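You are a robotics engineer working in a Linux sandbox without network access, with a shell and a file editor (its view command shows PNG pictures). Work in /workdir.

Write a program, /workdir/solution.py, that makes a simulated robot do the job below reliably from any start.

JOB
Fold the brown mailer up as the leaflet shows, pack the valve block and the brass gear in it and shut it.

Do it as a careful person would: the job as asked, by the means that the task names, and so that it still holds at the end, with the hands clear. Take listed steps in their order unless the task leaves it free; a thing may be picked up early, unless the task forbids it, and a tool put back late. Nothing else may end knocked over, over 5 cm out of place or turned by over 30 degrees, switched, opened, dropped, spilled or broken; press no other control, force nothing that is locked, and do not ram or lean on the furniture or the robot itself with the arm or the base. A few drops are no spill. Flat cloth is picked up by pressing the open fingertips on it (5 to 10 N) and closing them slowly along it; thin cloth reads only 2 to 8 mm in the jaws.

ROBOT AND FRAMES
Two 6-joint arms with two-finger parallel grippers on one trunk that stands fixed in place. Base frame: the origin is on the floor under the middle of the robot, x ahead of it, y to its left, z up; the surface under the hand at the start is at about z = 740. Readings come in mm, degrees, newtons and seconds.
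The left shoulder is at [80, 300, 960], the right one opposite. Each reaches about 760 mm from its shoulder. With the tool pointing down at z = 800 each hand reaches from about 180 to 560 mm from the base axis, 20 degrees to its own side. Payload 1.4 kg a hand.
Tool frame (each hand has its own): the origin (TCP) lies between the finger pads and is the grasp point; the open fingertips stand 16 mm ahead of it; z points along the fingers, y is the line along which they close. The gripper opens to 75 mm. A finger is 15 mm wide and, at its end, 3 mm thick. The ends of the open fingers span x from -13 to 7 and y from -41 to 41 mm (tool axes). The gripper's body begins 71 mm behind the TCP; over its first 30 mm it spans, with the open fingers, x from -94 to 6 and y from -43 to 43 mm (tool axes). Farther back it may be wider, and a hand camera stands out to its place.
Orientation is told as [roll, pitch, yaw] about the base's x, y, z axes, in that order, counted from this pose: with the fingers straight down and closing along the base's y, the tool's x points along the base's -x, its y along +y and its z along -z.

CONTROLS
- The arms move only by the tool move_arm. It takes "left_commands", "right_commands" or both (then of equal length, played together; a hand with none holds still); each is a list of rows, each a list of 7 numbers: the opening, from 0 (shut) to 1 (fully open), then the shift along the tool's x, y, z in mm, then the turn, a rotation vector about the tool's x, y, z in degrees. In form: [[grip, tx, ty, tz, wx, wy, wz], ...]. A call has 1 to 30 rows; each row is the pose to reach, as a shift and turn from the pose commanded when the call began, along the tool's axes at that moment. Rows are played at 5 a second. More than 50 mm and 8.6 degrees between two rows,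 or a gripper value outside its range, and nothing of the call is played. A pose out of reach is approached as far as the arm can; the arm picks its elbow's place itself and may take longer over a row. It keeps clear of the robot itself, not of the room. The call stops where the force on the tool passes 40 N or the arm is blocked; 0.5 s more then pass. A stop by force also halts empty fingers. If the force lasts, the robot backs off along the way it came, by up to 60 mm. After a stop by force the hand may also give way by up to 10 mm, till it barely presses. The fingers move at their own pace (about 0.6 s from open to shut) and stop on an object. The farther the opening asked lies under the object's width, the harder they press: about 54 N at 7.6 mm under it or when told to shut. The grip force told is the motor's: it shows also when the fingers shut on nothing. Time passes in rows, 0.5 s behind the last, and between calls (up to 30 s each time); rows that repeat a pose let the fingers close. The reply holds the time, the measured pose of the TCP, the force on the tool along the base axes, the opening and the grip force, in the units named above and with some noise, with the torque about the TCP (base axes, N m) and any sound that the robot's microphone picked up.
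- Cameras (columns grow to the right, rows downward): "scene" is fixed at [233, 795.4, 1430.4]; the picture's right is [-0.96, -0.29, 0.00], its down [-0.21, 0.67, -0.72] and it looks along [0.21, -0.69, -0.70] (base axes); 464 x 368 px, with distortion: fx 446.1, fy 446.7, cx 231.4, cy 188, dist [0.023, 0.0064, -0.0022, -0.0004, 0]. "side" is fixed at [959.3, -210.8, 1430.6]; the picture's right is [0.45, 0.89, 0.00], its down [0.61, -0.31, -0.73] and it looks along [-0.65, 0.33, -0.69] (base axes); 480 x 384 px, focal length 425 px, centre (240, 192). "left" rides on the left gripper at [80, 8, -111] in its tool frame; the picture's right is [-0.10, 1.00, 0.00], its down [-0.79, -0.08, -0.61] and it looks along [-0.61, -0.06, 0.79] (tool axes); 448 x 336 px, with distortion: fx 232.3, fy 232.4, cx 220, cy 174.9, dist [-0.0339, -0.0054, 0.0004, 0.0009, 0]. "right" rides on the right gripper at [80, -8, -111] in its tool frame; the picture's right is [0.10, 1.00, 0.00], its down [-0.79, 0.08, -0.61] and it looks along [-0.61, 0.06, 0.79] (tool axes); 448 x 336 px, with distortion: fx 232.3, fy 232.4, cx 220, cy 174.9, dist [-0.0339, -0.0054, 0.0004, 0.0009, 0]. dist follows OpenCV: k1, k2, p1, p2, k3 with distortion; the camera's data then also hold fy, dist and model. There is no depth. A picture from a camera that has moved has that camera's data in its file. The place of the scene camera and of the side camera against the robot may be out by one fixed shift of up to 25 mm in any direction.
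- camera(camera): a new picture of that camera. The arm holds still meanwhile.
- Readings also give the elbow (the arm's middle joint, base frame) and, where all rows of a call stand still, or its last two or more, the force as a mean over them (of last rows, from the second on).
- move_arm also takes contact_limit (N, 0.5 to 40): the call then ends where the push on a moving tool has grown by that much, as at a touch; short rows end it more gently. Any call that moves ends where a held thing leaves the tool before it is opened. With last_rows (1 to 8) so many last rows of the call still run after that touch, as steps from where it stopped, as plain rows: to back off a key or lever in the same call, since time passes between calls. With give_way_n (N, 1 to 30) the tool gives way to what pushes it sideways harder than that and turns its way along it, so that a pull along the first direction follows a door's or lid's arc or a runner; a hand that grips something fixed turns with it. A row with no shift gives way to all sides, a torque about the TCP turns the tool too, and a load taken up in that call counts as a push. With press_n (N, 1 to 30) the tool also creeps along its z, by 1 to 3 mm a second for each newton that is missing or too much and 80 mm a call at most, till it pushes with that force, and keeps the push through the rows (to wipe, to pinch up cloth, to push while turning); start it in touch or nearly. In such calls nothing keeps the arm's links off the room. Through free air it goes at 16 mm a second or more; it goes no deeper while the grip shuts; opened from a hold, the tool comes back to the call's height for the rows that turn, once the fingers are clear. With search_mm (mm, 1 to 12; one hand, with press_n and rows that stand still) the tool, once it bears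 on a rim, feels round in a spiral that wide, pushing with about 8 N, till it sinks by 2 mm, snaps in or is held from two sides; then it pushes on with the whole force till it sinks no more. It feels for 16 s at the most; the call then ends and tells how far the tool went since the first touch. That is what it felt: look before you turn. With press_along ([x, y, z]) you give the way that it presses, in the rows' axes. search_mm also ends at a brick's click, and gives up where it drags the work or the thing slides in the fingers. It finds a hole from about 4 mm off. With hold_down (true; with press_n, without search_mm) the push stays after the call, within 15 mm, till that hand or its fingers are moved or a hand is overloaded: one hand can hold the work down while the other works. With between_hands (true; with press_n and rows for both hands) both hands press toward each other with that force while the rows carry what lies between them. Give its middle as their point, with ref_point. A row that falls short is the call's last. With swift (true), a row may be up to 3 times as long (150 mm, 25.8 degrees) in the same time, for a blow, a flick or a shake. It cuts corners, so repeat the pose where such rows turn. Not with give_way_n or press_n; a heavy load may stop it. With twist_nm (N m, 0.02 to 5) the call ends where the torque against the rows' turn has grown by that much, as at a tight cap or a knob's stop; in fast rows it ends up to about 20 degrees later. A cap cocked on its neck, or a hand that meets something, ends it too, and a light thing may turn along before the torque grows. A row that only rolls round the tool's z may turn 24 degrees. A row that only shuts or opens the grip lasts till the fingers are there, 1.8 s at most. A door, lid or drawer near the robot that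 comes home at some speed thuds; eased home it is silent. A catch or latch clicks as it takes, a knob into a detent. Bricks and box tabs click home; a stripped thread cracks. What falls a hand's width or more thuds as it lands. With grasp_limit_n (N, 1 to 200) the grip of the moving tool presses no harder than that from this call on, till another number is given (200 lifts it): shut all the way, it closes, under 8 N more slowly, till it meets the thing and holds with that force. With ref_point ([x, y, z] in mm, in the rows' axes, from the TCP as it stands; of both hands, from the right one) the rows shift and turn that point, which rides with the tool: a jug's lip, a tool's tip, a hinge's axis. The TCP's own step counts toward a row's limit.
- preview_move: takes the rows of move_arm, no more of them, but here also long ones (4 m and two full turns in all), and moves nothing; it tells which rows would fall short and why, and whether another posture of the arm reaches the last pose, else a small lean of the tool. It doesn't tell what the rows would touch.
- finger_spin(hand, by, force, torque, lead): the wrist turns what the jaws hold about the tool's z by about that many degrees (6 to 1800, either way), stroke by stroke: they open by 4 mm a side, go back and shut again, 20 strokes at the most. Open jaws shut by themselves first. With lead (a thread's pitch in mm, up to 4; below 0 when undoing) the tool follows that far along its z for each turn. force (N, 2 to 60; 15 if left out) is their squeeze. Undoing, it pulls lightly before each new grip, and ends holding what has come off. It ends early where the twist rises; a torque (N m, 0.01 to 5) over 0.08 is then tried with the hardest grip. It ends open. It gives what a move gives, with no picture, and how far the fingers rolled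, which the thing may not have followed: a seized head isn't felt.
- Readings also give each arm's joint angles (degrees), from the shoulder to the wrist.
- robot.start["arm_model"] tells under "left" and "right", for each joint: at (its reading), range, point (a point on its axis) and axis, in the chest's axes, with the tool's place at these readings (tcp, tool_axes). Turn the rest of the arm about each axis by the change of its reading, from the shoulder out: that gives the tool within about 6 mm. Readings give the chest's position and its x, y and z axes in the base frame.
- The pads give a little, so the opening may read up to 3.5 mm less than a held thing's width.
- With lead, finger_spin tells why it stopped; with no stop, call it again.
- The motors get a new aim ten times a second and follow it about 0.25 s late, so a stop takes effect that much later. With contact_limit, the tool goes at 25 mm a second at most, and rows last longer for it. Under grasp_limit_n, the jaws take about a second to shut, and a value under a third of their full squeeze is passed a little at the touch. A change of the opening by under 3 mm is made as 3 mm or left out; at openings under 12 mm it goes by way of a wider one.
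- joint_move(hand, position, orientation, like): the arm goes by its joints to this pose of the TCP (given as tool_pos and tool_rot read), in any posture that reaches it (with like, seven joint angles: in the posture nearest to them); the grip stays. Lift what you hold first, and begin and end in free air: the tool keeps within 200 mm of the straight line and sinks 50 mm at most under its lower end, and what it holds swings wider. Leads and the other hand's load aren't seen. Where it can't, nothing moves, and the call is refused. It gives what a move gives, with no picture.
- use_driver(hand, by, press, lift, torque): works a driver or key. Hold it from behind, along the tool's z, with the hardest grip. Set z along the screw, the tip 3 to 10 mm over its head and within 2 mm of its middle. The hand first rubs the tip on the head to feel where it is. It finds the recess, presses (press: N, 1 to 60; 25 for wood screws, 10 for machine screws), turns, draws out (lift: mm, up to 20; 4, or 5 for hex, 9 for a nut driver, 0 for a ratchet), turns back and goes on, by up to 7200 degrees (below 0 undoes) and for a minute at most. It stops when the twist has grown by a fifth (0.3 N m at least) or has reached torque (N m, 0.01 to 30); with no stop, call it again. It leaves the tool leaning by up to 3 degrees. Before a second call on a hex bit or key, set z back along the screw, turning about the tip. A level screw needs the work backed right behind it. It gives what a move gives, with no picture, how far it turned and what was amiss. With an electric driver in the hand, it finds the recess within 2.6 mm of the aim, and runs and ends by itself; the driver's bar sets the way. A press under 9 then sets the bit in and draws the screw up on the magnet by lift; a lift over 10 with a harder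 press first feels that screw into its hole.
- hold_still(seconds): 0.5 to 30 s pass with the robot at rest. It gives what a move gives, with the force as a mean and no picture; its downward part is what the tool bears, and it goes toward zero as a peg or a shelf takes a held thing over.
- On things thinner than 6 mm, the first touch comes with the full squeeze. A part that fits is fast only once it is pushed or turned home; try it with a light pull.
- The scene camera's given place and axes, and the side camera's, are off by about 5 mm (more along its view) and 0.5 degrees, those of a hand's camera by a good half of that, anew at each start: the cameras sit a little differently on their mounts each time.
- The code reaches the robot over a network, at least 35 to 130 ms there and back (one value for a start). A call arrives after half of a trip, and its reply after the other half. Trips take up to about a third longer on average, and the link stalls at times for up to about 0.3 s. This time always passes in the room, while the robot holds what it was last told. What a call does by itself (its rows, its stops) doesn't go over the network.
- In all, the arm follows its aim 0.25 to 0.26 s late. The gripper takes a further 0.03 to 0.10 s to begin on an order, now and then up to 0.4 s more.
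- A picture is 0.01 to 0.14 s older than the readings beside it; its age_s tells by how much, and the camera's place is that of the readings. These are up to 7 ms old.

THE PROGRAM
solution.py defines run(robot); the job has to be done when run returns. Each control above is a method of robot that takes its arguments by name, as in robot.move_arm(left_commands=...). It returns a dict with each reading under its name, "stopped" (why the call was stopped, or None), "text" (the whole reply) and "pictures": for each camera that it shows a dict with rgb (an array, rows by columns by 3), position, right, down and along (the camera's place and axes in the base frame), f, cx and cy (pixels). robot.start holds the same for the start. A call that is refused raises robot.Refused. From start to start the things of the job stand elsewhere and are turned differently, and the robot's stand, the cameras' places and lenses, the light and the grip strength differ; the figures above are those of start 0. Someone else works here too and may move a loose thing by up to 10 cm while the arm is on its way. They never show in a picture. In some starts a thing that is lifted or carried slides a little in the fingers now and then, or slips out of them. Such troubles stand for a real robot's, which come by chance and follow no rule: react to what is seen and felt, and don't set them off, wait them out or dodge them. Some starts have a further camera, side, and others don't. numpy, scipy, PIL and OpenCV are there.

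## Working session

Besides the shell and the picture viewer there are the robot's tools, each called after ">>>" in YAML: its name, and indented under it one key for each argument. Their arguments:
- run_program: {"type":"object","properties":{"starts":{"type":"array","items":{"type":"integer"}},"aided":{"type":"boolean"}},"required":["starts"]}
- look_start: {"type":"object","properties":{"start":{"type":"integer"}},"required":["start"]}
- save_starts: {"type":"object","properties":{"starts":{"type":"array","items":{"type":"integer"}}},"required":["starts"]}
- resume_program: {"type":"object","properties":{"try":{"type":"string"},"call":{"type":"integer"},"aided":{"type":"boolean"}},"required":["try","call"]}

Start 0 reads:
time: 0.0
left_tool_pos: [329.2, 304.7, 951.2]
left_tool_rot: [-0.4, -0.4, -0.6]
left_ft_force: [-0.7, -0.3, 0.8]
left_ft_torque: [-0.01, -0.02, 0.02]
left_gripper_width: 74.9
left_gripper_force: 0.1
left_joint angles: [-1.0, 8.9, 0.0, 101.4, 69.3, 89.6, -1.6]
left_elbow: [120.8, 301.1, 1221.0]
right_tool_pos: [273.4, -22.5, 951.7]
right_tool_rot: [0.2, -0.4, 0.5]
right_ft_force: [-0.9, -0.2, 0.0]
right_ft_torque: [0.01, 0.0, -0.01]
right_gripper_width: 74.9
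right_gripper_force: 0.1
right_joint angles: [47.3, 23.4, 0.0, 82.5, 73.6, 90.2, 46.8]
right_elbow: [145.0, -208.1, 1202.1]
chest position: [-0.0, -0.1, 960.0]
chest axes: [[1.0, 0.0, 0.0], [0.0, 1.0, 0.0], [0.0, 0.0, 1.0]]
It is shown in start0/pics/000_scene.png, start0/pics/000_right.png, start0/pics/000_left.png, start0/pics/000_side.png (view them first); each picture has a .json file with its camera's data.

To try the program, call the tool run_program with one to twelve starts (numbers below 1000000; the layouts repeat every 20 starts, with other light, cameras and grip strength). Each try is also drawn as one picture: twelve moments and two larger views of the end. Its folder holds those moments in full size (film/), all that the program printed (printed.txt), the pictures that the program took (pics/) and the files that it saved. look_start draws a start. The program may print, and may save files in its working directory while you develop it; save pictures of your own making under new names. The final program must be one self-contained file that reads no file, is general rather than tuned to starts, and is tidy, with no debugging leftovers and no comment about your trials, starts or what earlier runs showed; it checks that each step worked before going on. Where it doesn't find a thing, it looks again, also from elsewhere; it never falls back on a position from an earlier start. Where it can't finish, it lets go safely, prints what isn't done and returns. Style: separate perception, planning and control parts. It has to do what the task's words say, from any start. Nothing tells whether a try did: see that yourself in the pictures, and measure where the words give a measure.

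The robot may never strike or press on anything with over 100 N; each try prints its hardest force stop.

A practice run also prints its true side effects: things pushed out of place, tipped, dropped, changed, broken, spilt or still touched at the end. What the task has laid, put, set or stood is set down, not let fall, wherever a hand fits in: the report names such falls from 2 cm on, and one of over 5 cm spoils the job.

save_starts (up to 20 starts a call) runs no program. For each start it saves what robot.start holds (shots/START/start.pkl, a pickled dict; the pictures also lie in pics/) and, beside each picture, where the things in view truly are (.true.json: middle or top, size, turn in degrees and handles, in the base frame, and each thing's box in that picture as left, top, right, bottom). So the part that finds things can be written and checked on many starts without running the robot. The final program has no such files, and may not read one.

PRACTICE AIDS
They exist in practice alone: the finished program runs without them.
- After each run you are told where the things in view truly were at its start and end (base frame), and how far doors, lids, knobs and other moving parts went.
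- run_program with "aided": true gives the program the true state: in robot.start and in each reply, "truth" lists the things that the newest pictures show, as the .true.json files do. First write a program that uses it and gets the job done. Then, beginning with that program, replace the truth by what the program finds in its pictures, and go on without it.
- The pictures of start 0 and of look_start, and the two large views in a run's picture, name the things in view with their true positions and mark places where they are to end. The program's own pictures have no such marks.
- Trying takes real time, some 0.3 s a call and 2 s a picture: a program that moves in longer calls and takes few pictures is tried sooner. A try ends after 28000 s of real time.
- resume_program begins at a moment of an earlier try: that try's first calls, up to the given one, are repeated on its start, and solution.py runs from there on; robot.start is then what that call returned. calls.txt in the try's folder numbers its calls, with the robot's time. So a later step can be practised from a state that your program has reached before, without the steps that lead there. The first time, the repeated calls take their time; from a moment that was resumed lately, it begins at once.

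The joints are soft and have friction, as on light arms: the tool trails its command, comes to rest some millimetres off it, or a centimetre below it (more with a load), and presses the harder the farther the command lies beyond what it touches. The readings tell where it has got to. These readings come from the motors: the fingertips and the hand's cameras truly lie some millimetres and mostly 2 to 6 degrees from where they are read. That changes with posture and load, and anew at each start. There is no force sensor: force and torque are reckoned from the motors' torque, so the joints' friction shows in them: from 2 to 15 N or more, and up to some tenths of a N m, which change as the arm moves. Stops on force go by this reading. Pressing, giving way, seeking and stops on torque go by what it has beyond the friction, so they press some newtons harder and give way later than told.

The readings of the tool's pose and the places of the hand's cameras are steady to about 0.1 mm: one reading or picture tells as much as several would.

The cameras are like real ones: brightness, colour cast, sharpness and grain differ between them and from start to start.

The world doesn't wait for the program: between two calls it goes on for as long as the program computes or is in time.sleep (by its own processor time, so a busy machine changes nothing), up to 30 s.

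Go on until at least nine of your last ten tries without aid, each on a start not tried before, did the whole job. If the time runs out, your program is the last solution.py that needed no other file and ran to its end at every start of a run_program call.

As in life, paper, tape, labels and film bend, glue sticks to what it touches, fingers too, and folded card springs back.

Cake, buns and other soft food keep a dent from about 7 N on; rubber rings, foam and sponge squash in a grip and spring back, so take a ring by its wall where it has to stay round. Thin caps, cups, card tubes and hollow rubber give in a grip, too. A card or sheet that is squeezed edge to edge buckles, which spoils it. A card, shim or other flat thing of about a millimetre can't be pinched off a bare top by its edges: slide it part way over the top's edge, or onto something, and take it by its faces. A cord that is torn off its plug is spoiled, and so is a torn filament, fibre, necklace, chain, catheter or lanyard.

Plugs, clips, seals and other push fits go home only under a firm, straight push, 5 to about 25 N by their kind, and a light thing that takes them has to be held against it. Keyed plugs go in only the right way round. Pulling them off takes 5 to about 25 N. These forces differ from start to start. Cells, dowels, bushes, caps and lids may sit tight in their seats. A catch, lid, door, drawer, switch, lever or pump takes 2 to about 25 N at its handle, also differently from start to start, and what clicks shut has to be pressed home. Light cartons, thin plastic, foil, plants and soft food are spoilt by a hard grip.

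```bash
cd /workdir; ls -laR . | head -50; cat start0/pics/*.json; nproc; free -g; python3 -V; python3 -c "import cv2, scipy, numpy; print(cv2.__version__, scipy.__version__, numpy.__version__)"; pip list 2>/dev/null
```

```text
.:
total 16
drwxr-xr-x  4 agent agent 4096 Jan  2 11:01 .
drwxr-xr-x 22 root  root  4096 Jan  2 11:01 ..
drwxr-xr-x  2 agent agent 4096 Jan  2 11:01 pics
drwxr-xr-x  3 agent agent 4096 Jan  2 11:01 start0

./pics:
total 8
drwxr-xr-x 2 agent agent 4096 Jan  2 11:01 .
drwxr-xr-x 4 agent agent 4096 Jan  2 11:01 ..

./start0:
total 12
drwxr-xr-x 3 agent agent 4096 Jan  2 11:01 .
drwxr-xr-x 4 agent agent 4096 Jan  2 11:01 ..
drwxr-xr-x 2 agent agent 4096 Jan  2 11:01 pics

./start0/pics:
total 1016
drwxr-xr-x 2 agent agent   4096 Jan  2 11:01 .
drwxr-xr-x 3 agent agent   4096 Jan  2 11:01 ..
-rw-r--r-- 1 agent agent    276 Jan  1  1970 000_left.json
-rw-r--r-- 1 agent agent 227573 Jan  1  1970 000_left.png
-rw-r--r-- 1 agent agent    274 Jan  1  1970 000_right.json
-rw-r--r-- 1 agent agent 233485 Jan  1  1970 000_right.png
-rw-r--r-- 1 agent agent    275 Jan  1  1970 000_scene.json
-rw-r--r-- 1 agent agent 263519 Jan  1  1970 000_scene.png
-rw-r--r-- 1 agent agent    196 Jan  1  1970 000_side.json
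-rw-r--r-- 1 agent agent 282373 Jan  1  1970 000_side.png
{"position": [248.1, 315.8, 1063.7], "right": [0.1099, 0.994, -0.0069], "down": [0.7819, -0.0822, 0.6181], "along": [0.6138, -0.0732, -0.7861], "f": 232.3, "cx": 220.0, "cy": 174.9, "fy": 232.4, "dist": [-0.0339, -0.0054, 0.0004, 0.0009, 0], "model": "radial", "age_s": 0.114}{"position": [194.1, -31.7, 1063.1], "right": [-0.1044, 0.9945, 0.0018], "down": [0.7818, 0.0809, 0.6182], "along": [0.6147, 0.0659, -0.786], "f": 232.3, "cx": 220.0, "cy": 174.9, "fy": 232.4, "dist": [-0.0339, -0.0054, 0.0004, 0.0009, 0], "model": "radial", "age_s": 0.116}{"position": [233.0, 795.4, 1430.4], "right": [-0.9555, -0.2949, 0.0], "down": [-0.2053, 0.6653, -0.7178], "along": [0.2117, -0.6859, -0.6963], "f": 446.1, "cx": 231.4, "cy": 188.0, "fy": 446.7, "dist": [0.023, 0.0064, -0.0022, -0.0004, 0], "model": "radial", "age_s": 0.123}{"position": [959.3, -210.8, 1430.6], "right": [0.4512, 0.8924, 0.0], "down": [0.6145, -0.3107, -0.7251], "along": [-0.6471, 0.3272, -0.6886], "f": 425.0, "cx": 240.0, "cy": 192.0, "age_s": 0.113}2
               total        used        free      shared  buff/cache   available
Mem:               3           0           3           0           0           3
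Swap:              0           0           0
Python 3.13.15
4.12.0 1.16.1 2.3.5
```

View /workdir/start0/pics/000_scene.png

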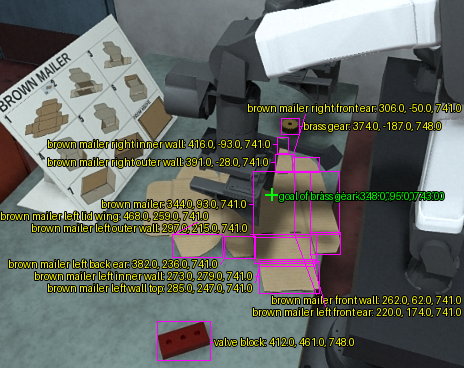

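View /workdir/start0/pics/000_right.png

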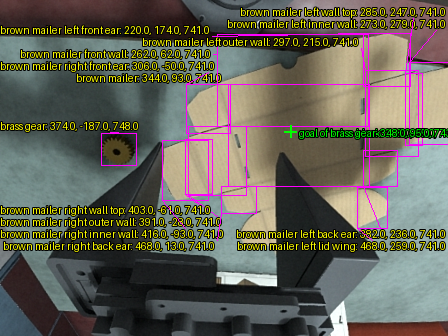

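View /workdir/start0/pics/000_left.png

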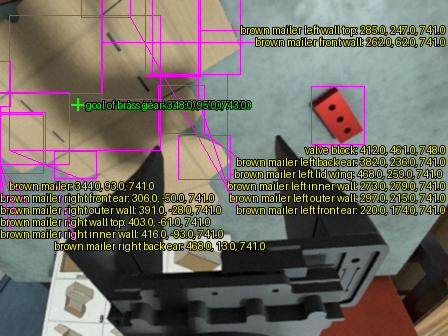

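View /workdir/start0/pics/000_side.png

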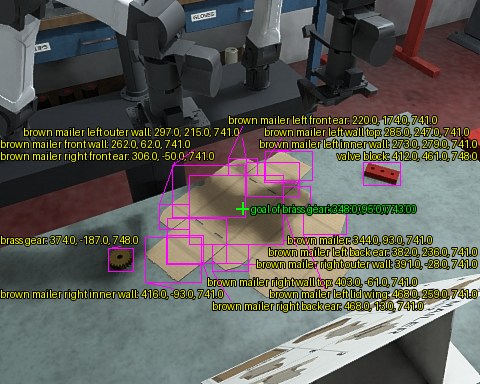

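>>> save_starts:
  starts: [0,1,2,3,4,5,6,7,8,9,10,11,12,13,14,15,16,17,18,19]

```text
shots/0: start.pkl, pics/000_scene.true.json, pics/000_right.true.json, pics/000_left.true.json, pics/000_side.true.json
shots/1: start.pkl, pics/000_scene.true.json, pics/000_right.true.json, pics/000_left.true.json, pics/000_side.true.json
shots/2: start.pkl, pics/000_scene.true.json, pics/000_right.true.json, pics/000_left.true.json, pics/000_side.true.json
shots/3: start.pkl, pics/000_scene.true.json, pics/000_right.true.json, pics/000_left.true.json, pics/000_side.true.json
shots/4: start.pkl, pics/000_scene.true.json, pics/000_right.true.json, pics/000_left.true.json, pics/000_side.true.json
shots/5: start.pkl, pics/000_scene.true.json, pics/000_right.true.json, pics/000_left.true.json, pics/000_side.true.json
shots/6: start.pkl, pics/000_scene.true.json, pics/000_right.true.json, pics/000_left.true.json, pics/000_side.true.json
shots/7: start.pkl, pics/000_scene.true.json, pics/000_right.true.json, pics/000_left.true.json, pics/000_side.true.json
shots/8: start.pkl, pics/000_scene.true.json, pics/000_right.true.json, pics/000_left.true.json, pics/000_side.true.json
shots/9: start.pkl, pics/000_scene.true.json, pics/000_right.true.json, pics/000_left.true.json, pics/000_side.true.json
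shots/10: start.pkl, pics/000_scene.true.json, pics/000_right.true.json, pics/000_left.true.json, pics/000_side.true.json
shots/11: start.pkl, pics/000_scene.true.json, pics/000_right.true.json, pics/000_left.true.json, pics/000_side.true.json
shots/12: start.pkl, pics/000_scene.true.json, pics/000_right.true.json, pics/000_left.true.json, pics/000_side.true.json
shots/13: start.pkl, pics/000_scene.true.json, pics/000_right.true.json, pics/000_left.true.json, pics/000_side.true.json
shots/14: start.pkl, pics/000_scene.true.json, pics/000_right.true.json, pics/000_left.true.json, pics/000_side.true.json
shots/15: start.pkl, pics/000_scene.true.json, pics/000_right.true.json, pics/000_left.true.json, pics/000_side.true.json
shots/16: start.pkl, pics/000_scene.true.json, pics/000_right.true.json, pics/000_left.true.json, pics/000_side.true.json
shots/17: start.pkl, pics/000_scene.true.json, pics/000_right.true.json, pics/000_left.true.json, pics/000_side.true.json
shots/18: start.pkl, pics/000_scene.true.json, pics/000_right.true.json, pics/000_left.true.json, pics/000_side.true.json
shots/19: start.pkl, pics/000_scene.true.json, pics/000_right.true.json, pics/000_left.true.json, pics/000_side.true.json
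```

```bash
cd /workdir; ls -R shots/0; for f in shots/0/pics/*.true.json; do echo $f; cat $f; echo; done | head -c 9000; python3 -c "
import pickle
d=pickle.load(open('shots/0/start.pkl','rb'))
for k,v in d.items():
    if k=='pictures':
        for c,p in v.items(): print(c,{a:(b.shape if hasattr(b,'shape') else b) for a,b in p.items()})
    else: print(k,repr(v))
"
```

```text
shots/0:
pics
start.pkl

shots/0/pics:
000_left.json
000_left.png
000_left.true.json
000_right.json
000_right.png
000_right.true.json
000_scene.json
000_scene.png
000_scene.true.json
000_side.json
000_side.png
000_side.true.json
shots/0/pics/000_left.true.json
{"time_s": 0.0, "things": [{"name": "brown mailer", "centre": [344.0, 93.0, 741.0], "size": [196.0, 113.0, 3.0], "yaw": -69.0, "tilt": 0, "foot_top_z": [740.0, 743.0], "box": [9, 15, 160, 150]}, {"name": "valve block", "centre": [412.0, 461.0, 748.0], "size": [80.0, 36.0, 17.0], "yaw": -143.0, "tilt": 0, "foot_top_z": [740.0, 757.0], "box": [311, 86, 364, 144]}, {"name": "brown mailer inside", "top": [348.0, 95.0, 743.0], "size": [152.0, 86.0], "yaw": -69.0}, {"name": "brass gear", "centre": [374.0, -187.0, 748.0], "size": [48.0, 47.0, 16.0], "yaw": -106.0, "tilt": 0, "foot_top_z": [740.0, 756.0]}, {"name": "brown mailer right front ear", "centre": [306.0, -50.0, 741.0], "handles": [[317.0, -67.0, 741.0]], "moves": "turns", "axis": [-0.93, -0.36, 0.0], "pivot": [295.0, -27.0, 741.0], "now": -0.0, "shut_open": [90.0, 0.0], "box": [-21, 61, 10, 106]}, {"name": "brown mailer left inner wall", "centre": [273.0, 279.0, 741.0], "handles": [[264.0, 301.0, 741.0]], "moves": "turns", "axis": [0.93, 0.36, 0.0], "pivot": [284.0, 250.0, 741.0], "now": 0.0, "shut_open": [90.0, 0.0], "box": [152, -10, 240, 74]}, {"name": "brown mailer left wall top",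 "centre": [285.0, 247.0, 741.0], "moves": "turns", "axis": [0.93, 0.36, 0.0], "pivot": [286.0, 244.0, 741.0], "now": 0.0, "shut_open": [90.0, 0.0], "box": [145, -10, 200, 76]}, {"name": "brown mailer left back ear", "centre": [382.0, 236.0, 741.0], "handles": [[371.0, 253.0, 741.0]], "moves": "turns", "axis": [0.93, 0.36, 0.0], "pivot": [393.0, 214.0, 741.0], "now": 0.0, "shut_open": [90.0, 0.0], "box": [158, 85, 204, 133]}, {"name": "brown mailer front wall", "centre": [262.0, 62.0, 741.0], "moves": "turns", "axis": [-0.36, 0.93, 0.0], "pivot": [291.0, 73.0, 741.0], "now": 0.0, "shut_open": [90.0, 0.0], "box": [-20, -7, 102, 93]}, {"name": "brown mailer left outer wall", "centre": [297.0, 215.0, 741.0], "moves": "turns", "axis": [0.93, 0.36, 0.0], "pivot": [309.0, 185.0, 741.0], "now": -0.0, "shut_open": [90.0, 0.0], "box": [101, -10, 198, 99]}, {"name": "brown mailer right outer wall", "centre": [391.0, -28.0, 741.0], "moves": "turns", "axis": [-0.93, -0.36, 0.0], "pivot": [379.0, 2.0, 741.0], "now": -0.0, "shut_open": [90.0, 0.0], "box": [-14, 92, 69, 164]}, {"name": "brown mailer right wall top", "centre": [403.0, -61.0, 741.0], "moves": "turns", "axis": [-0.93, -0.36, 0.0], "pivot": [402.0, -57.0, 741.0], "now": 0.0, "shut_open": [90.0, 0.0], "box": [-13, 112, 45, 164]}, {"name": "brown mailer left lid wing", "centre": [468.0, 259.0, 741.0], "handles": [[470.0, 284.0, 741.0]], "moves": "turns", "axis": [0.93, 0.36, 0.0], "pivot": [474.0, 237.0, 741.0], "now": 0.0, "shut_open": [90.0, 0.0], "box": [178, 135, 230, 179]}, {"name": "brown mailer right inner wall", "centre": [416.0, -93.0, 741.0], "handles": [[424.0, -114.0, 741.0]], "moves": "turns", "axis": [-0.93, -0.36, 0.0], "pivot": [405.0, -64.0, 741.0], "now": 0.0, "shut_open": [90.0, 0.0], "box": [-22, 114, 43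, 173]}, {"name": "brown mailer left front ear", "centre": [220.0, 174.0, 741.0], "handles": [[217.0, 194.0, 741.0]], "moves": "turns", "axis": [0.93, 0.36, 0.0], "pivot": [227.0, 150.0, 741.0], "now": -0.0, "shut_open": [90.0, 0.0], "box": [81, -8, 130, 17]}, {"name": "brown mailer right back ear", "centre": [468.0, 13.0, 741.0], "handles": [[471.0, -7.0, 741.0]], "moves": "turns", "axis": [-0.93, -0.36, 0.0], "pivot": [461.0, 37.0, 741.0], "now": 0.0, "shut_open": [90.0, 0.0], "box": [54, 151, 96, 178]}]}
shots/0/pics/000_right.true.json
{"time_s": 0.0, "things": [{"name": "brown mailer", "centre": [344.0, 93.0, 741.0], "size": [196.0, 113.0, 3.0], "yaw": -69.0, "tilt": 0, "foot_top_z": [740.0, 743.0], "box": [228, 84, 369, 186]}, {"name": "valve block", "centre": [412.0, 461.0, 748.0], "size": [80.0, 36.0, 17.0], "yaw": -143.0, "tilt": 0, "foot_top_z": [740.0, 757.0]}, {"name": "brown mailer inside", "top": [348.0, 95.0, 743.0], "size": [152.0, 86.0], "yaw": -69.0}, {"name": "brass gear", "centre": [374.0, -187.0, 748.0], "size": [48.0, 47.0, 16.0], "yaw": -106.0, "tilt": 0, "foot_top_z": [740.0, 756.0], "box": [101, 133, 136, 165]}, {"name": "brown mailer right front ear", "centre": [306.0, -50.0, 741.0], "handles": [[317.0, -67.0, 741.0]], "moves": "turns", "axis": [-0.93, -0.36, 0.0], "pivot": [295.0, -27.0, 741.0], "now": -0.0, "shut_open": [90.0, 0.0], "box": [186, 84, 230, 133]}, {"name": "brown mailer left inner wall", "centre": [273.0, 279.0, 741.0], "handles": [[264.0, 301.0, 741.0]], "moves": "turns", "axis": [0.93, 0.36, 0.0], "pivot": [284.0, 250.0, 741.0], "now": 0.0, "shut_open": [90.0, 0.0], "box": [409, 62, 463, 144]}, {"name": "brown mailer left wall top", "centre": [285.0, 247.0, 741.0], "moves": "turns", "axis": [0.93, 0.36, 0.0], "pivot": [286.0, 244.0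, 741.0], "now": 0.0, "shut_open": [90.0, 0.0], "box": [405, 73, 422, 145]}, {"name": "brown mailer left back ear", "centre": [382.0, 236.0, 741.0], "handles": [[371.0, 253.0, 741.0]], "moves": "turns", "axis": [0.93, 0.36, 0.0], "pivot": [393.0, 214.0, 741.0], "now": 0.0, "shut_open": [90.0, 0.0], "box": [363, 150, 397, 186]}, {"name": "brown mailer front wall", "centre": [262.0, 62.0, 741.0], "moves": "turns", "axis": [-0.36, 0.93, 0.0], "pivot": [291.0, 73.0, 741.0], "now": 0.0, "shut_open": [90.0, 0.0], "box": [217, 34, 368, 126]}, {"name": "brown mailer left outer wall", "centre": [297.0, 215.0, 741.0], "moves": "turns", "axis": [0.93, 0.36, 0.0], "pivot": [309.0, 185.0, 741.0], "now": -0.0, "shut_open": [90.0, 0.0], "box": [365, 70, 418, 156]}, {"name": "brown mailer right outer wall", "centre": [391.0, -28.0, 741.0], "moves": "turns", "axis": [-0.93, -0.36, 0.0], "pivot": [379.0, 2.0, 741.0], "now": -0.0, "shut_open": [90.0, 0.0], "box": [188, 126, 246, 195]}, {"name": "brown mailer right wall top", "centre": [403.0, -61.0, 741.0], "moves": "turns", "axis": [-0.93, -0.36, 0.0], "pivot": [402.0, -57.0, 741.0], "now": 0.0, "shut_open": [90.0, 0.0], "box": [185, 139, 212, 194]}, {"name": "brown mailer left lid wing", "centre": [468.0, 259.0, 741.0], "handles": [[470.0, 284.0, 741.0]], "moves": "turns", "axis": [0.93, 0.36, 0.0], "pivot": [474.0, 237.0, 741.0], "now": 0.0, "shut_open": [90.0, 0.0], "box": [357, 187, 387, 228]}, {"name": "brown mailer right inner wall", "centre": [416.0, -93.0, 741.0], "handles": [[424.0, -114.0, 741.0]], "moves": "turns", "axis": [-0.93, -0.36, 0.0], "pivot": [405.0, -64.0, 741.0], "now": 0.0, "shut_open": [90.0, 0.0], "box": [162, 140, 208, 200]}, {"name": "brown mailer left front ear", "centre": [220.0, 174.0, 741.0], "handles": [[217.0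, 194.0, 741.0]], "moves": "turns", "axis": [0.93, 0.36, 0.0], "pivot": [227.0, 150.0, 741.0], "now": -0.0, "shut_open": [90.0, 0.0], "box": [363, 33, 410, 86]}, {"name": "brown mailer right back ear", "centre": [468.0, 13.0, 741.0], "handles": [[471.0, -7.0, 741.0]], "moves": "turns", "axis": [-0.93, -0.36, 0.0], "pivot": [461.0, 37.0, 741.0], "now": 0.0, "shut_open": [90.0, 0.0], "box": [221, 186, 256, 213]}]}
shots/0/pics/000_scene.true.json
{"time_s": 0.0, "things": [{"name": "brown mailer", "centre": [344.0, 93.0, 741.0], "size": [196.0, 113.0, 3.0], "yaw": -69.0, "tilt": 0, "foot_top_z": [740.0, 743.0], "box": [253, 171, 310, 237]}, {"name": "valve block", "centre": [412.0, 461.0, 748.0], "size": [80.0, 36.0, 17.0], "yaw": -143.0, "tilt": 0, "foot_top_z": [740.0, 757.0], "box": [157, 321, 210, 360]}, {"name": "brown mailer inside", "top": [348.0, 95.0, 743.0], "size": [152.0, 86.0], "yaw": -69.0}, {"name": "brass gear", "centre": [374.0, -187.0, 748.0], "size": [48.0, 47.0, 16.0], "yaw": -106.0, "tilt": 0, "foot_top_z": [740.0, 756.0], "box": [281, 118, 299, 134]}, {"name": "brown mailer right front ear", "centre": [306.0, -50.0, 741.0], "handles": [[317.0, -67.0, 741.0]], "moves": "turns", "axis": [-0.93, -0.36, 0.0], "pivot": [295.0, -27.0, 741.0], "now": -0.0, "shut_open": [90.0, 0.0], "box": [292, 157, 319, 172]}, {"name": "brown mailer left inner wall", "centre": [273.0, 279.0, 741.0], "handles": [[264.0, 301.0, 741.0]], "moves": "turns", "axis": [0.93, 0.36, 0.0], "pivot": [284.0, 250.0, 741.0], "now": 0.0, "shut_open": [90.0, 0.0], "box": [259, 261, 319, 293]}, {"name": "brown mailer left wall top", "centre": [285.0, 247.0, 741.0], "moves": "turns", "axis": [0.93, 0.36, 0.0], "pivot": [286.0, 244.0, 741.0], "now": 0.0, "shut_open": [90.0, 0.0], "box": [259,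 259, 315, 266]}, {"name": "brown mailer left back ear", "centre": [382.0, 236.0, 741.0], "handles": [[371.0, 253.0, 741.0]], "moves": "turns", "axis": [0.93, 0.36, 0.0], "pivot": [393.0, 214.0, 741.0], "now": 0.0, "shut_open": [90.0, 0.0], "box": [224, 236, 255, 258]}, {"name": "brown mailer front wall", "centre": [262.0, 62.0, 741.0], "moves": "turns", "axis": [-0.36, 0.93, 0.0], "pivot": [291.0, 73.0, 741.0], "now": 0.0, "shut_open": [90.0, 0.0], "box": [294, 171, 339, 234]}, {"name": "brown mailer left outer wall", "centre": [297.0, 215.0, 741.0], "moves": "turns", "axis": [0.93, 0.36, 0.0], "stopped None
text 'time: 0.0\nleft_tool_pos: [329.2, 304.7, 951.2]\nleft_tool_rot: [-0.4, -0.4, -0.6]\nleft_ft_force: [-0.7, -0.3, 0.8]\nleft_ft_torque: [-0.01, -0.02, 0.02]\nleft_gripper_width: 74.9\nleft_gripper_force: 0.1\nleft_joint angles: [-1.0, 8.9, 0.0, 101.4, 69.3, 89.6, -1.6]\nleft_elbow: [120.8, 301.1, 1221.0]\nright_tool_pos: [273.4, -22.5, 951.7]\nright_tool_rot: [0.2, -0.4, 0.5]\nright_ft_force: [-0.9, -0.2, 0.0]\nright_ft_torque: [0.01, 0.0, -0.01]\nright_gripper_width: 74.9\nright_gripper_force: 0.1\nright_joint angles: [47.3, 23.4, 0.0, 82.5, 73.6, 90.2, 46.8]\nright_elbow: [145.0, -208.1, 1202.1]\nchest position: [-0.0, -0.1, 960.0]\nchest axes: [[1.0, 0.0, 0.0], [0.0, 1.0, 0.0], [0.0, 0.0, 1.0]]'
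time 0.0
left_tool_pos [329.2, 304.7, 951.2]
left_tool_rot [-0.4, -0.4, -0.6]
left_ft_force [-0.7, -0.3, 0.8]
left_ft_torque [-0.01, -0.02, 0.02]
left_gripper_width 74.9
left_gripper_force 0.1
left_joint angles [-1.0, 8.9, 0.0, 101.4, 69.3, 89.6, -1.6]
left_elbow [120.8, 301.1, 1221.0]
right_tool_pos [273.4, -22.5, 951.7]
right_tool_rot [0.2, -0.4, 0.5]
right_ft_force [-0.9, -0.2, 0.0]
right_ft_torque [0.01, 0.0, -0.01]
right_gripper_width 74.9
right_gripper_force 0.1
right_joint angles [47.3, 23.4, 0.0, 82.5, 73.6, 90.2, 46.8]
right_elbow [145.0, -208.1, 1202.1]
chest position [-0.0, -0.1, 960.0]
chest axes [[1.0, 0.0, 0.0], [0.0, 1.0, 0.0], [0.0, 0.0, 1.0]]
scene {'position': (3,), 'right': (3,), 'down': (3,), 'along': (3,), 'f': 446.1, 'cx': 231.4, 'cy': 188.0, 'fy': 446.7, 'dist': (5,), 'model': 'radial', 'age_s': 0.123, 'rgb': (368, 464, 3)}
right {'position': (3,), 'right': (3,), 'down': (3,), 'along': (3,), 'f': 232.3, 'cx': 220.0, 'cy': 174.9, 'fy': 232.4, 'dist': (5,), 'model': 'radial', 'age_s': 0.116, 'rgb': (336, 448, 3)}
left {'position': (3,), 'right': (3,), 'down': (3,), 'along': (3,), 'f': 232.3, 'cx': 220.0, 'cy': 174.9, 'fy': 232.4, 'dist': (5,), 'model': 'radial', 'age_s': 0.114, 'rgb': (336, 448, 3)}
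side {'position': (3,), 'right': (3,), 'down': (3,), 'along': (3,), 'f': 425.0, 'cx': 240.0, 'cy': 192.0, 'age_s': 0.113, 'rgb': (384, 480, 3)}
arm_model {'left': {'at': [-0.99, 8.95, 0.0, 101.4, 69.28, 89.58, -1.63], 'range': [[-148.0, 173.0], [-88.0, 118.0], [0.0, 0.0], [2.0, 175.0], [-88.0, 88.0], [2.0, 178.0], [-118.0, 118.0]], 'point': [[60.0, 300.0, -40.9], [80.0, 300.3, 0.0], [80.0, 300.3, 0.0], [121.0, 301.0, 260.8], [371.6, 305.4, 231.9], [411.6, 306.1, 158.1], [372.3, 305.1, 122.6]], 'axis': [[0.0, 0.0, -1.0], [-0.0173, 0.9999, 0.0], [0.0, 0.0, 0.0], [-0.0173, 0.9999, 0.0], [-0.0173, 0.9999, 0.0], [0.9998, 0.0173, 0.0066], [-0.0067, 0.0072, 1.0]], 'slides': [False, False, False, False, False, False, False], 'tcp': [329.2, 304.7, -8.7], 'tool_axes': [[-0.9999, 0.0112, -0.0068], [0.0113, 0.9999, -0.0072], [0.0067, -0.0072, -1.0]]}, 'right': {'at': [47.26, 23.43, 0.0, 82.55, 73.6, 90.2, 46.79], 'range': [[-148.0, 173.0], [-88.0, 118.0], [0.0, 0.0], [2.0, 175.0], [-88.0, 88.0], [2.0, 178.0], [-118.0, 118.0]], 'point': [[60.0, -300.0, -40.9], [73.6, -285.3, 0.0], [73.6, -285.3, 0.0], [144.8, -208.2, 242.2], [315.9, -23.1, 232.5], [343.1, 6.3, 158.7], [316.5, -22.6, 123.2]], 'axis': [[0.0, 0.0, 1.0], [-0.7344, 0.6787, 0.0], [0.0, 0.0, 0.0], [-0.7344, 0.6787, 0.0], [-0.7344, 0.6787, 0.0], [-0.6787, -0.7344, -0.0073], [0.0075, 0.0029, -1.0]], 'slides': [False, False, False, False, False, False, False], 'tcp': [273.5, -22.6, -8.2], 'tool_axes': [[-0.9999, -0.0081, -0.0075], [-0.0081, 1.0, 0.0029], [0.0075, 0.0029, -1.0]]}}
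```

```bash
cd /workdir; mkdir -p dev; cat > dev/sum.py <<'E'
import json,pickle,glob,numpy as np
for s in range(20):
    d=pickle.load(open(f'shots/{s}/start.pkl','rb'))
    T={}
    for f in glob.glob(f'shots/{s}/pics/*.true.json'):
        for t in json.load(open(f))['things']: T[t['name']]=t
    print(s,list(d['pictures']), d['left_tool_pos'],d['right_tool_pos'], d['chest position'])
    for n,t in T.items():
        if 'moves' not in t: print('    ',n,{k:v for k,v in t.items() if k not in('name','box','tilt')})
    print('    ',[n.replace('brown mailer ','') for n,t in T.items() if 'moves' in t and 'lid' in n or 'back wall' in n])
E
python3 dev/sum.py; python3 - <<'E'
from PIL import Image
import numpy as np
for c in ['scene','left','right','side']:
    im=Image.open(f'/workdir/shots/0/pics/000_{c}.png'); im.resize((im.width*3,im.height*3),Image.LANCZOS).save(f'/workdir/dev/s0_{c}.png')
E
```

```text
0 ['scene', 'right', 'left', 'side'] [329.2, 304.7, 951.2] [273.4, -22.5, 951.7] [-0.0, -0.1, 960.0]
     brown mailer {'centre': [344.0, 93.0, 741.0], 'size': [196.0, 113.0, 3.0], 'yaw': -69.0, 'foot_top_z': [740.0, 743.0]}
     valve block {'centre': [412.0, 461.0, 748.0], 'size': [80.0, 36.0, 17.0], 'yaw': -143.0, 'foot_top_z': [740.0, 757.0]}
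     brown mailer inside {'top': [348.0, 95.0, 743.0], 'size': [152.0, 86.0], 'yaw': -69.0}
     brass gear {'centre': [374.0, -187.0, 748.0], 'size': [48.0, 47.0, 16.0], 'yaw': -106.0, 'foot_top_z': [740.0, 756.0]}
     ['left lid wing']
1 ['scene', 'right', 'left', 'side'] [256.9, 91.4, 1000.8] [255.5, -467.4, 977.2] [0.1, -0.3, 960.1]
     brown mailer {'centre': [341.0, -38.0, 741.0], 'size': [196.0, 113.0, 3.0], 'yaw': -72.0, 'foot_top_z': [740.0, 743.0]}
     valve block {'centre': [483.0, 294.0, 748.0], 'size': [80.0, 36.0, 17.0], 'yaw': -80.0, 'foot_top_z': [740.0, 757.0]}
     brown mailer inside {'top': [344.0, -37.0, 743.0], 'size': [152.0, 86.0], 'yaw': -72.0}
     brass gear {'centre': [524.0, -240.0, 748.0], 'size': [48.0, 47.0, 16.0], 'yaw': 171.0, 'foot_top_z': [740.0, 756.0]}
     ['back wall', 'left lid wing', 'lid']
2 ['scene', 'right', 'left', 'side'] [327.0, 75.5, 951.8] [299.9, -150.5, 978.6] [-0.1, -0.2, 960.1]
     brown mailer {'centre': [318.0, -28.0, 741.0], 'size': [196.0, 113.0, 3.0], 'yaw': -102.0, 'foot_top_z': [740.0, 743.0]}
     valve block {'centre': [434.0, 268.0, 748.0], 'size': [80.0, 36.0, 17.0], 'yaw': 17.0, 'foot_top_z': [740.0, 757.0]}
     brown mailer inside {'top': [322.0, -29.0, 743.0], 'size': [152.0, 86.0], 'yaw': -102.0}
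     brass gear {'centre': [431.0, -402.0, 748.0], 'size': [48.0, 47.0, 16.0], 'yaw': 163.0, 'foot_top_z': [740.0, 756.0]}
     ['back wall']
3 ['scene', 'right', 'left', 'side'] [309.2, 245.9, 1009.9] [270.6, -36.0, 951.9] [-0.3, -0.0, 960.1]
     brown mailer {'centre': [256.0, 134.0, 741.0], 'size': [196.0, 113.0, 3.0], 'yaw': -90.0, 'foot_top_z': [740.0, 743.0]}
     valve block {'centre': [368.0, 377.0, 748.0], 'size': [80.0, 36.0, 17.0], 'yaw': -47.0, 'foot_top_z': [740.0, 757.0]}
     brown mailer inside {'top': [260.0, 134.0, 743.0], 'size': [152.0, 86.0], 'yaw': -90.0}
     brass gear {'centre': [369.0, -213.0, 748.0], 'size': [48.0, 47.0, 16.0], 'yaw': -121.0, 'foot_top_z': [740.0, 756.0]}
     ['right lid wing', 'back wall']
4 ['scene', 'right', 'left', 'side'] [277.4, 317.8, 988.2] [274.1, -2.8, 952.0] [0.1, 0.0, 959.9]
     brown mailer {'centre': [257.0, 134.0, 741.0], 'size': [196.0, 113.0, 3.0], 'yaw': -85.0, 'foot_top_z': [740.0, 743.0]}
     valve block {'centre': [409.0, 345.0, 748.0], 'size': [80.0, 36.0, 17.0], 'yaw': -142.0, 'foot_top_z': [740.0, 757.0]}
     brown mailer inside {'top': [261.0, 134.0, 743.0], 'size': [152.0, 86.0], 'yaw': -85.0}
     brass gear {'centre': [310.0, -195.0, 748.0], 'size': [48.0, 47.0, 16.0], 'yaw': 54.0, 'foot_top_z': [740.0, 756.0]}
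     ['back wall', 'right lid wing']
5 ['scene', 'right', 'left', 'side'] [201.5, 518.1, 1003.3] [299.1, -392.1, 950.9] [-0.0, -0.1, 960.1]
     brown mailer {'centre': [380.0, 133.0, 741.0], 'size': [196.0, 113.0, 3.0], 'yaw': -96.0, 'foot_top_z': [740.0, 743.0]}
     valve block {'centre': [459.0, 413.0, 748.0], 'size': [80.0, 36.0, 17.0], 'yaw': 98.0, 'foot_top_z': [740.0, 757.0]}
     brown mailer inside {'top': [384.0, 133.0, 743.0], 'size': [152.0, 86.0], 'yaw': -96.0}
     brass gear {'centre': [537.0, -122.0, 748.0], 'size': [48.0, 47.0, 16.0], 'yaw': -171.0, 'foot_top_z': [740.0, 756.0]}
     []
6 ['scene', 'right', 'left', 'side'] [283.0, 429.5, 1004.8] [233.0, -488.7, 1022.5] [0.1, -0.1, 960.1]
     brown mailer {'centre': [320.0, -43.0, 741.0], 'size': [196.0, 113.0, 3.0], 'yaw': -105.0, 'foot_top_z': [740.0, 743.0]}
     valve block {'centre': [473.0, 177.0, 748.0], 'size': [80.0, 36.0, 17.0], 'yaw': -116.0, 'foot_top_z': [740.0, 757.0]}
     brown mailer inside {'top': [324.0, -44.0, 743.0], 'size': [152.0, 86.0], 'yaw': -105.0}
     brass gear {'centre': [479.0, -339.0, 748.0], 'size': [48.0, 47.0, 16.0], 'yaw': -164.0, 'foot_top_z': [740.0, 756.0]}
     []
7 ['scene', 'right', 'left', 'side'] [283.0, 423.7, 980.3] [285.7, -568.6, 952.0] [-0.1, -0.1, 960.0]
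     brown mailer {'centre': [358.0, -96.0, 741.0], 'size': [196.0, 113.0, 3.0], 'yaw': -86.0, 'foot_top_z': [740.0, 743.0]}
     valve block {'centre': [484.0, 236.0, 748.0], 'size': [80.0, 36.0, 17.0], 'yaw': 70.0, 'foot_top_z': [740.0, 757.0]}
     brown mailer inside {'top': [362.0, -96.0, 743.0], 'size': [152.0, 86.0], 'yaw': -86.0}
     brass gear {'centre': [585.0, -321.0, 748.0], 'size': [48.0, 47.0, 16.0], 'yaw': -124.0, 'foot_top_z': [740.0, 756.0]}
     []
8 ['scene', 'right', 'left', 'side'] [234.5, 489.8, 1023.9] [325.2, -82.0, 952.0] [-0.0, -0.0, 960.1]
     brown mailer {'centre': [285.0, 58.0, 741.0], 'size': [196.0, 113.0, 3.0], 'yaw': -87.0, 'foot_top_z': [740.0, 743.0]}
     valve block {'centre': [407.0, 328.0, 748.0], 'size': [80.0, 36.0, 17.0], 'yaw': -51.0, 'foot_top_z': [740.0, 757.0]}
     brown mailer inside {'top': [289.0, 58.0, 743.0], 'size': [152.0, 86.0], 'yaw': -87.0}
     brass gear {'centre': [493.0, -237.0, 748.0], 'size': [48.0, 47.0, 16.0], 'yaw': -172.0, 'foot_top_z': [740.0, 756.0]}
     ['right lid wing', 'back wall', 'lid']
9 ['scene', 'right', 'left', 'side'] [274.3, 15.4, 976.1] [306.5, -249.3, 984.4] [-0.1, -0.0, 959.8]
     brown mailer {'centre': [295.0, -116.0, 741.0], 'size': [196.0, 113.0, 3.0], 'yaw': -63.0, 'foot_top_z': [740.0, 743.0]}
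     valve block {'centre': [427.0, 144.0, 748.0], 'size': [80.0, 36.0, 17.0], 'yaw': 48.0, 'foot_top_z': [740.0, 757.0]}
     brown mailer inside {'top': [298.0, -114.0, 743.0], 'size': [152.0, 86.0], 'yaw': -63.0}
     brass gear {'centre': [444.0, -345.0, 748.0], 'size': [48.0, 47.0, 16.0], 'yaw': 71.0, 'foot_top_z': [740.0, 756.0]}
     ['left lid wing', 'back wall']
10 ['scene', 'right', 'left', 'side'] [310.7, 123.2, 951.8] [323.2, -533.7, 952.7] [0.1, 0.3, 960.0]
     brown mailer {'centre': [377.0, -39.0, 741.0], 'size': [196.0, 113.0, 3.0], 'yaw': -95.0, 'foot_top_z': [740.0, 743.0]}
     valve block {'centre': [492.0, 306.0, 748.0], 'size': [80.0, 36.0, 17.0], 'yaw': -61.0, 'foot_top_z': [740.0, 757.0]}
     brown mailer inside {'top': [381.0, -40.0, 743.0], 'size': [152.0, 86.0], 'yaw': -95.0}
     brass gear {'centre': [624.0, -239.0, 748.0], 'size': [48.0, 47.0, 16.0], 'yaw': 40.0, 'foot_top_z': [740.0, 756.0]}
     ['back wall', 'left lid wing', 'lid']
11 ['scene', 'right', 'left', 'side'] [252.3, 464.6, 1007.4] [363.5, -158.1, 951.7] [0.2, -0.1, 959.9]
     brown mailer {'centre': [317.0, 17.0, 741.0], 'size': [196.0, 113.0, 3.0], 'yaw': -108.0, 'foot_top_z': [740.0, 743.0]}
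     valve block {'centre': [514.0, 364.0, 748.0], 'size': [80.0, 36.0, 17.0], 'yaw': 73.0, 'foot_top_z': [740.0, 757.0]}
     brown mailer inside {'top': [321.0, 16.0, 743.0], 'size': [152.0, 86.0], 'yaw': -108.0}
     brass gear {'centre': [395.0, -353.0, 748.0], 'size': [48.0, 47.0, 16.0], 'yaw': 103.0, 'foot_top_z': [740.0, 756.0]}
     ['right lid wing', 'back wall', 'lid', 'left lid wing']
12 ['scene', 'right', 'left', 'side'] [300.1, 553.7, 952.3] [349.0, -490.4, 951.6] [-0.1, -0.0, 960.1]
     brown mailer {'centre': [424.0, 66.0, 741.0], 'size': [196.0, 113.0, 3.0], 'yaw': -86.0, 'foot_top_z': [740.0, 743.0]}
     valve block {'centre': [588.0, 263.0, 748.0], 'size': [80.0, 36.0, 17.0], 'yaw': 150.0, 'foot_top_z': [740.0, 757.0]}
     brown mailer inside {'top': [428.0, 67.0, 743.0], 'size': [152.0, 86.0], 'yaw': -86.0}
     brass gear {'centre': [579.0, -185.0, 748.0], 'size': [48.0, 47.0, 16.0], 'yaw': -55.0, 'foot_top_z': [740.0, 756.0]}
     []
13 ['scene', 'right', 'left', 'side'] [239.1, 485.3, 994.4] [279.7, -434.9, 1017.4] [0.1, 0.1, 959.9]
     brown mailer {'centre': [271.0, 70.0, 741.0], 'size': [196.0, 113.0, 3.0], 'yaw': -63.0, 'foot_top_z': [740.0, 743.0]}
     valve block {'centre': [439.0, 318.0, 748.0], 'size': [80.0, 36.0, 17.0], 'yaw': 10.0, 'foot_top_z': [740.0, 757.0]}
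     brown mailer inside {'top': [274.0, 72.0, 743.0], 'size': [152.0, 86.0], 'yaw': -63.0}
     brass gear {'centre': [524.0, -304.0, 748.0], 'size': [48.0, 47.0, 16.0], 'yaw': -5.0, 'foot_top_z': [740.0, 756.0]}
     ['left lid wing']
14 ['scene', 'right', 'left', 'side'] [328.2, 220.0, 977.6] [272.0, -35.1, 951.6] [0.3, -0.1, 960.0]
     brown mailer {'centre': [300.0, 126.0, 741.0], 'size': [196.0, 113.0, 3.0], 'yaw': -103.0, 'foot_top_z': [740.0, 743.0]}
     valve block {'centre': [460.0, 272.0, 748.0], 'size': [80.0, 36.0, 17.0], 'yaw': 169.0, 'foot_top_z': [740.0, 757.0]}
     brown mailer inside {'top': [304.0, 125.0, 743.0], 'size': [152.0, 86.0], 'yaw': -103.0}
     brass gear {'centre': [510.0, -121.0, 748.0], 'size': [48.0, 47.0, 16.0], 'yaw': -79.0, 'foot_top_z': [740.0, 756.0]}
     ['back wall', 'right lid wing']
15 ['scene', 'right', 'left', 'side'] [210.4, 505.9, 1018.8] [376.2, -446.4, 949.1] [-0.0, 0.1, 960.1]
     brown mailer {'centre': [385.0, 164.0, 741.0], 'size': [196.0, 113.0, 3.0], 'yaw': -119.0, 'foot_top_z': [740.0, 743.0]}
     valve block {'centre': [617.0, 371.0, 748.0], 'size': [80.0, 36.0, 17.0], 'yaw': -82.0, 'foot_top_z': [740.0, 757.0]}
     brown mailer inside {'top': [389.0, 162.0, 743.0], 'size': [152.0, 86.0], 'yaw': -119.0}
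     brass gear {'centre': [583.0, -223.0, 748.0], 'size': [48.0, 47.0, 16.0], 'yaw': -127.0, 'foot_top_z': [740.0, 756.0]}
     []
16 ['scene', 'right', 'left', 'side'] [323.7, 89.1, 951.7] [227.6, -496.5, 1000.2] [0.1, 0.1, 960.0]
     brown mailer {'centre': [248.0, -48.0, 741.0], 'size': [196.0, 113.0, 3.0], 'yaw': -125.0, 'foot_top_z': [740.0, 743.0]}
     valve block {'centre': [316.0, 233.0, 748.0], 'size': [80.0, 36.0, 17.0], 'yaw': 52.0, 'foot_top_z': [740.0, 757.0]}
     brown mailer inside {'top': [251.0, -50.0, 743.0], 'size': [152.0, 86.0], 'yaw': -125.0}
     brass gear {'centre': [354.0, -356.0, 748.0], 'size': [48.0, 47.0, 16.0], 'yaw': -133.0, 'foot_top_z': [740.0, 756.0]}
     ['back wall', 'left lid wing', 'lid', 'right lid wing']
17 ['scene', 'right', 'left', 'side'] [323.1, 532.1, 951.5] [262.7, -455.2, 994.3] [0.1, 0.0, 959.9]
     brown mailer {'centre': [379.0, 4.0, 741.0], 'size': [196.0, 113.0, 3.0], 'yaw': -98.0, 'foot_top_z': [740.0, 743.0]}
     valve block {'centre': [484.0, 325.0, 748.0], 'size': [80.0, 36.0, 17.0], 'yaw': -75.0, 'foot_top_z': [740.0, 757.0]}
     brown mailer inside {'top': [383.0, 3.0, 743.0], 'size': [152.0, 86.0], 'yaw': -98.0}
     brass gear {'centre': [558.0, -288.0, 748.0], 'size': [48.0, 47.0, 16.0], 'yaw': 89.0, 'foot_top_z': [740.0, 756.0]}
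     []
18 ['scene', 'right', 'left', 'side'] [357.9, 248.6, 951.6] [263.4, -76.1, 993.3] [-0.0, -0.1, 959.9]
     brown mailer {'centre': [430.0, 82.0, 741.0], 'size': [196.0, 113.0, 3.0], 'yaw': -82.0, 'foot_top_z': [740.0, 743.0]}
     valve block {'centre': [481.0, 479.0, 748.0], 'size': [80.0, 36.0, 17.0], 'yaw': -95.0, 'foot_top_z': [740.0, 757.0]}
     brown mailer inside {'top': [434.0, 83.0, 743.0], 'size': [152.0, 86.0], 'yaw': -82.0}
     brass gear {'centre': [488.0, -265.0, 748.0], 'size': [48.0, 47.0, 16.0], 'yaw': -96.0, 'foot_top_z': [740.0, 756.0]}
     ['back wall', 'left lid wing']
19 ['scene', 'right', 'left', 'side'] [263.9, 296.6, 951.1] [302.9, -383.6, 950.1] [-0.1, 0.1, 959.9]
     brown mailer {'centre': [403.0, 180.0, 741.0], 'size': [196.0, 113.0, 3.0], 'yaw': -122.0, 'foot_top_z': [740.0, 743.0]}
     valve block {'centre': [593.0, 418.0, 748.0], 'size': [80.0, 36.0, 17.0], 'yaw': -155.0, 'foot_top_z': [740.0, 757.0]}
     brown mailer inside {'top': [407.0, 178.0, 743.0], 'size': [152.0, 86.0], 'yaw': -122.0}
     brass gear {'centre': [548.0, -106.0, 748.0], 'size': [48.0, 47.0, 16.0], 'yaw': -42.0, 'foot_top_z': [740.0, 756.0]}
     ['back wall']
```

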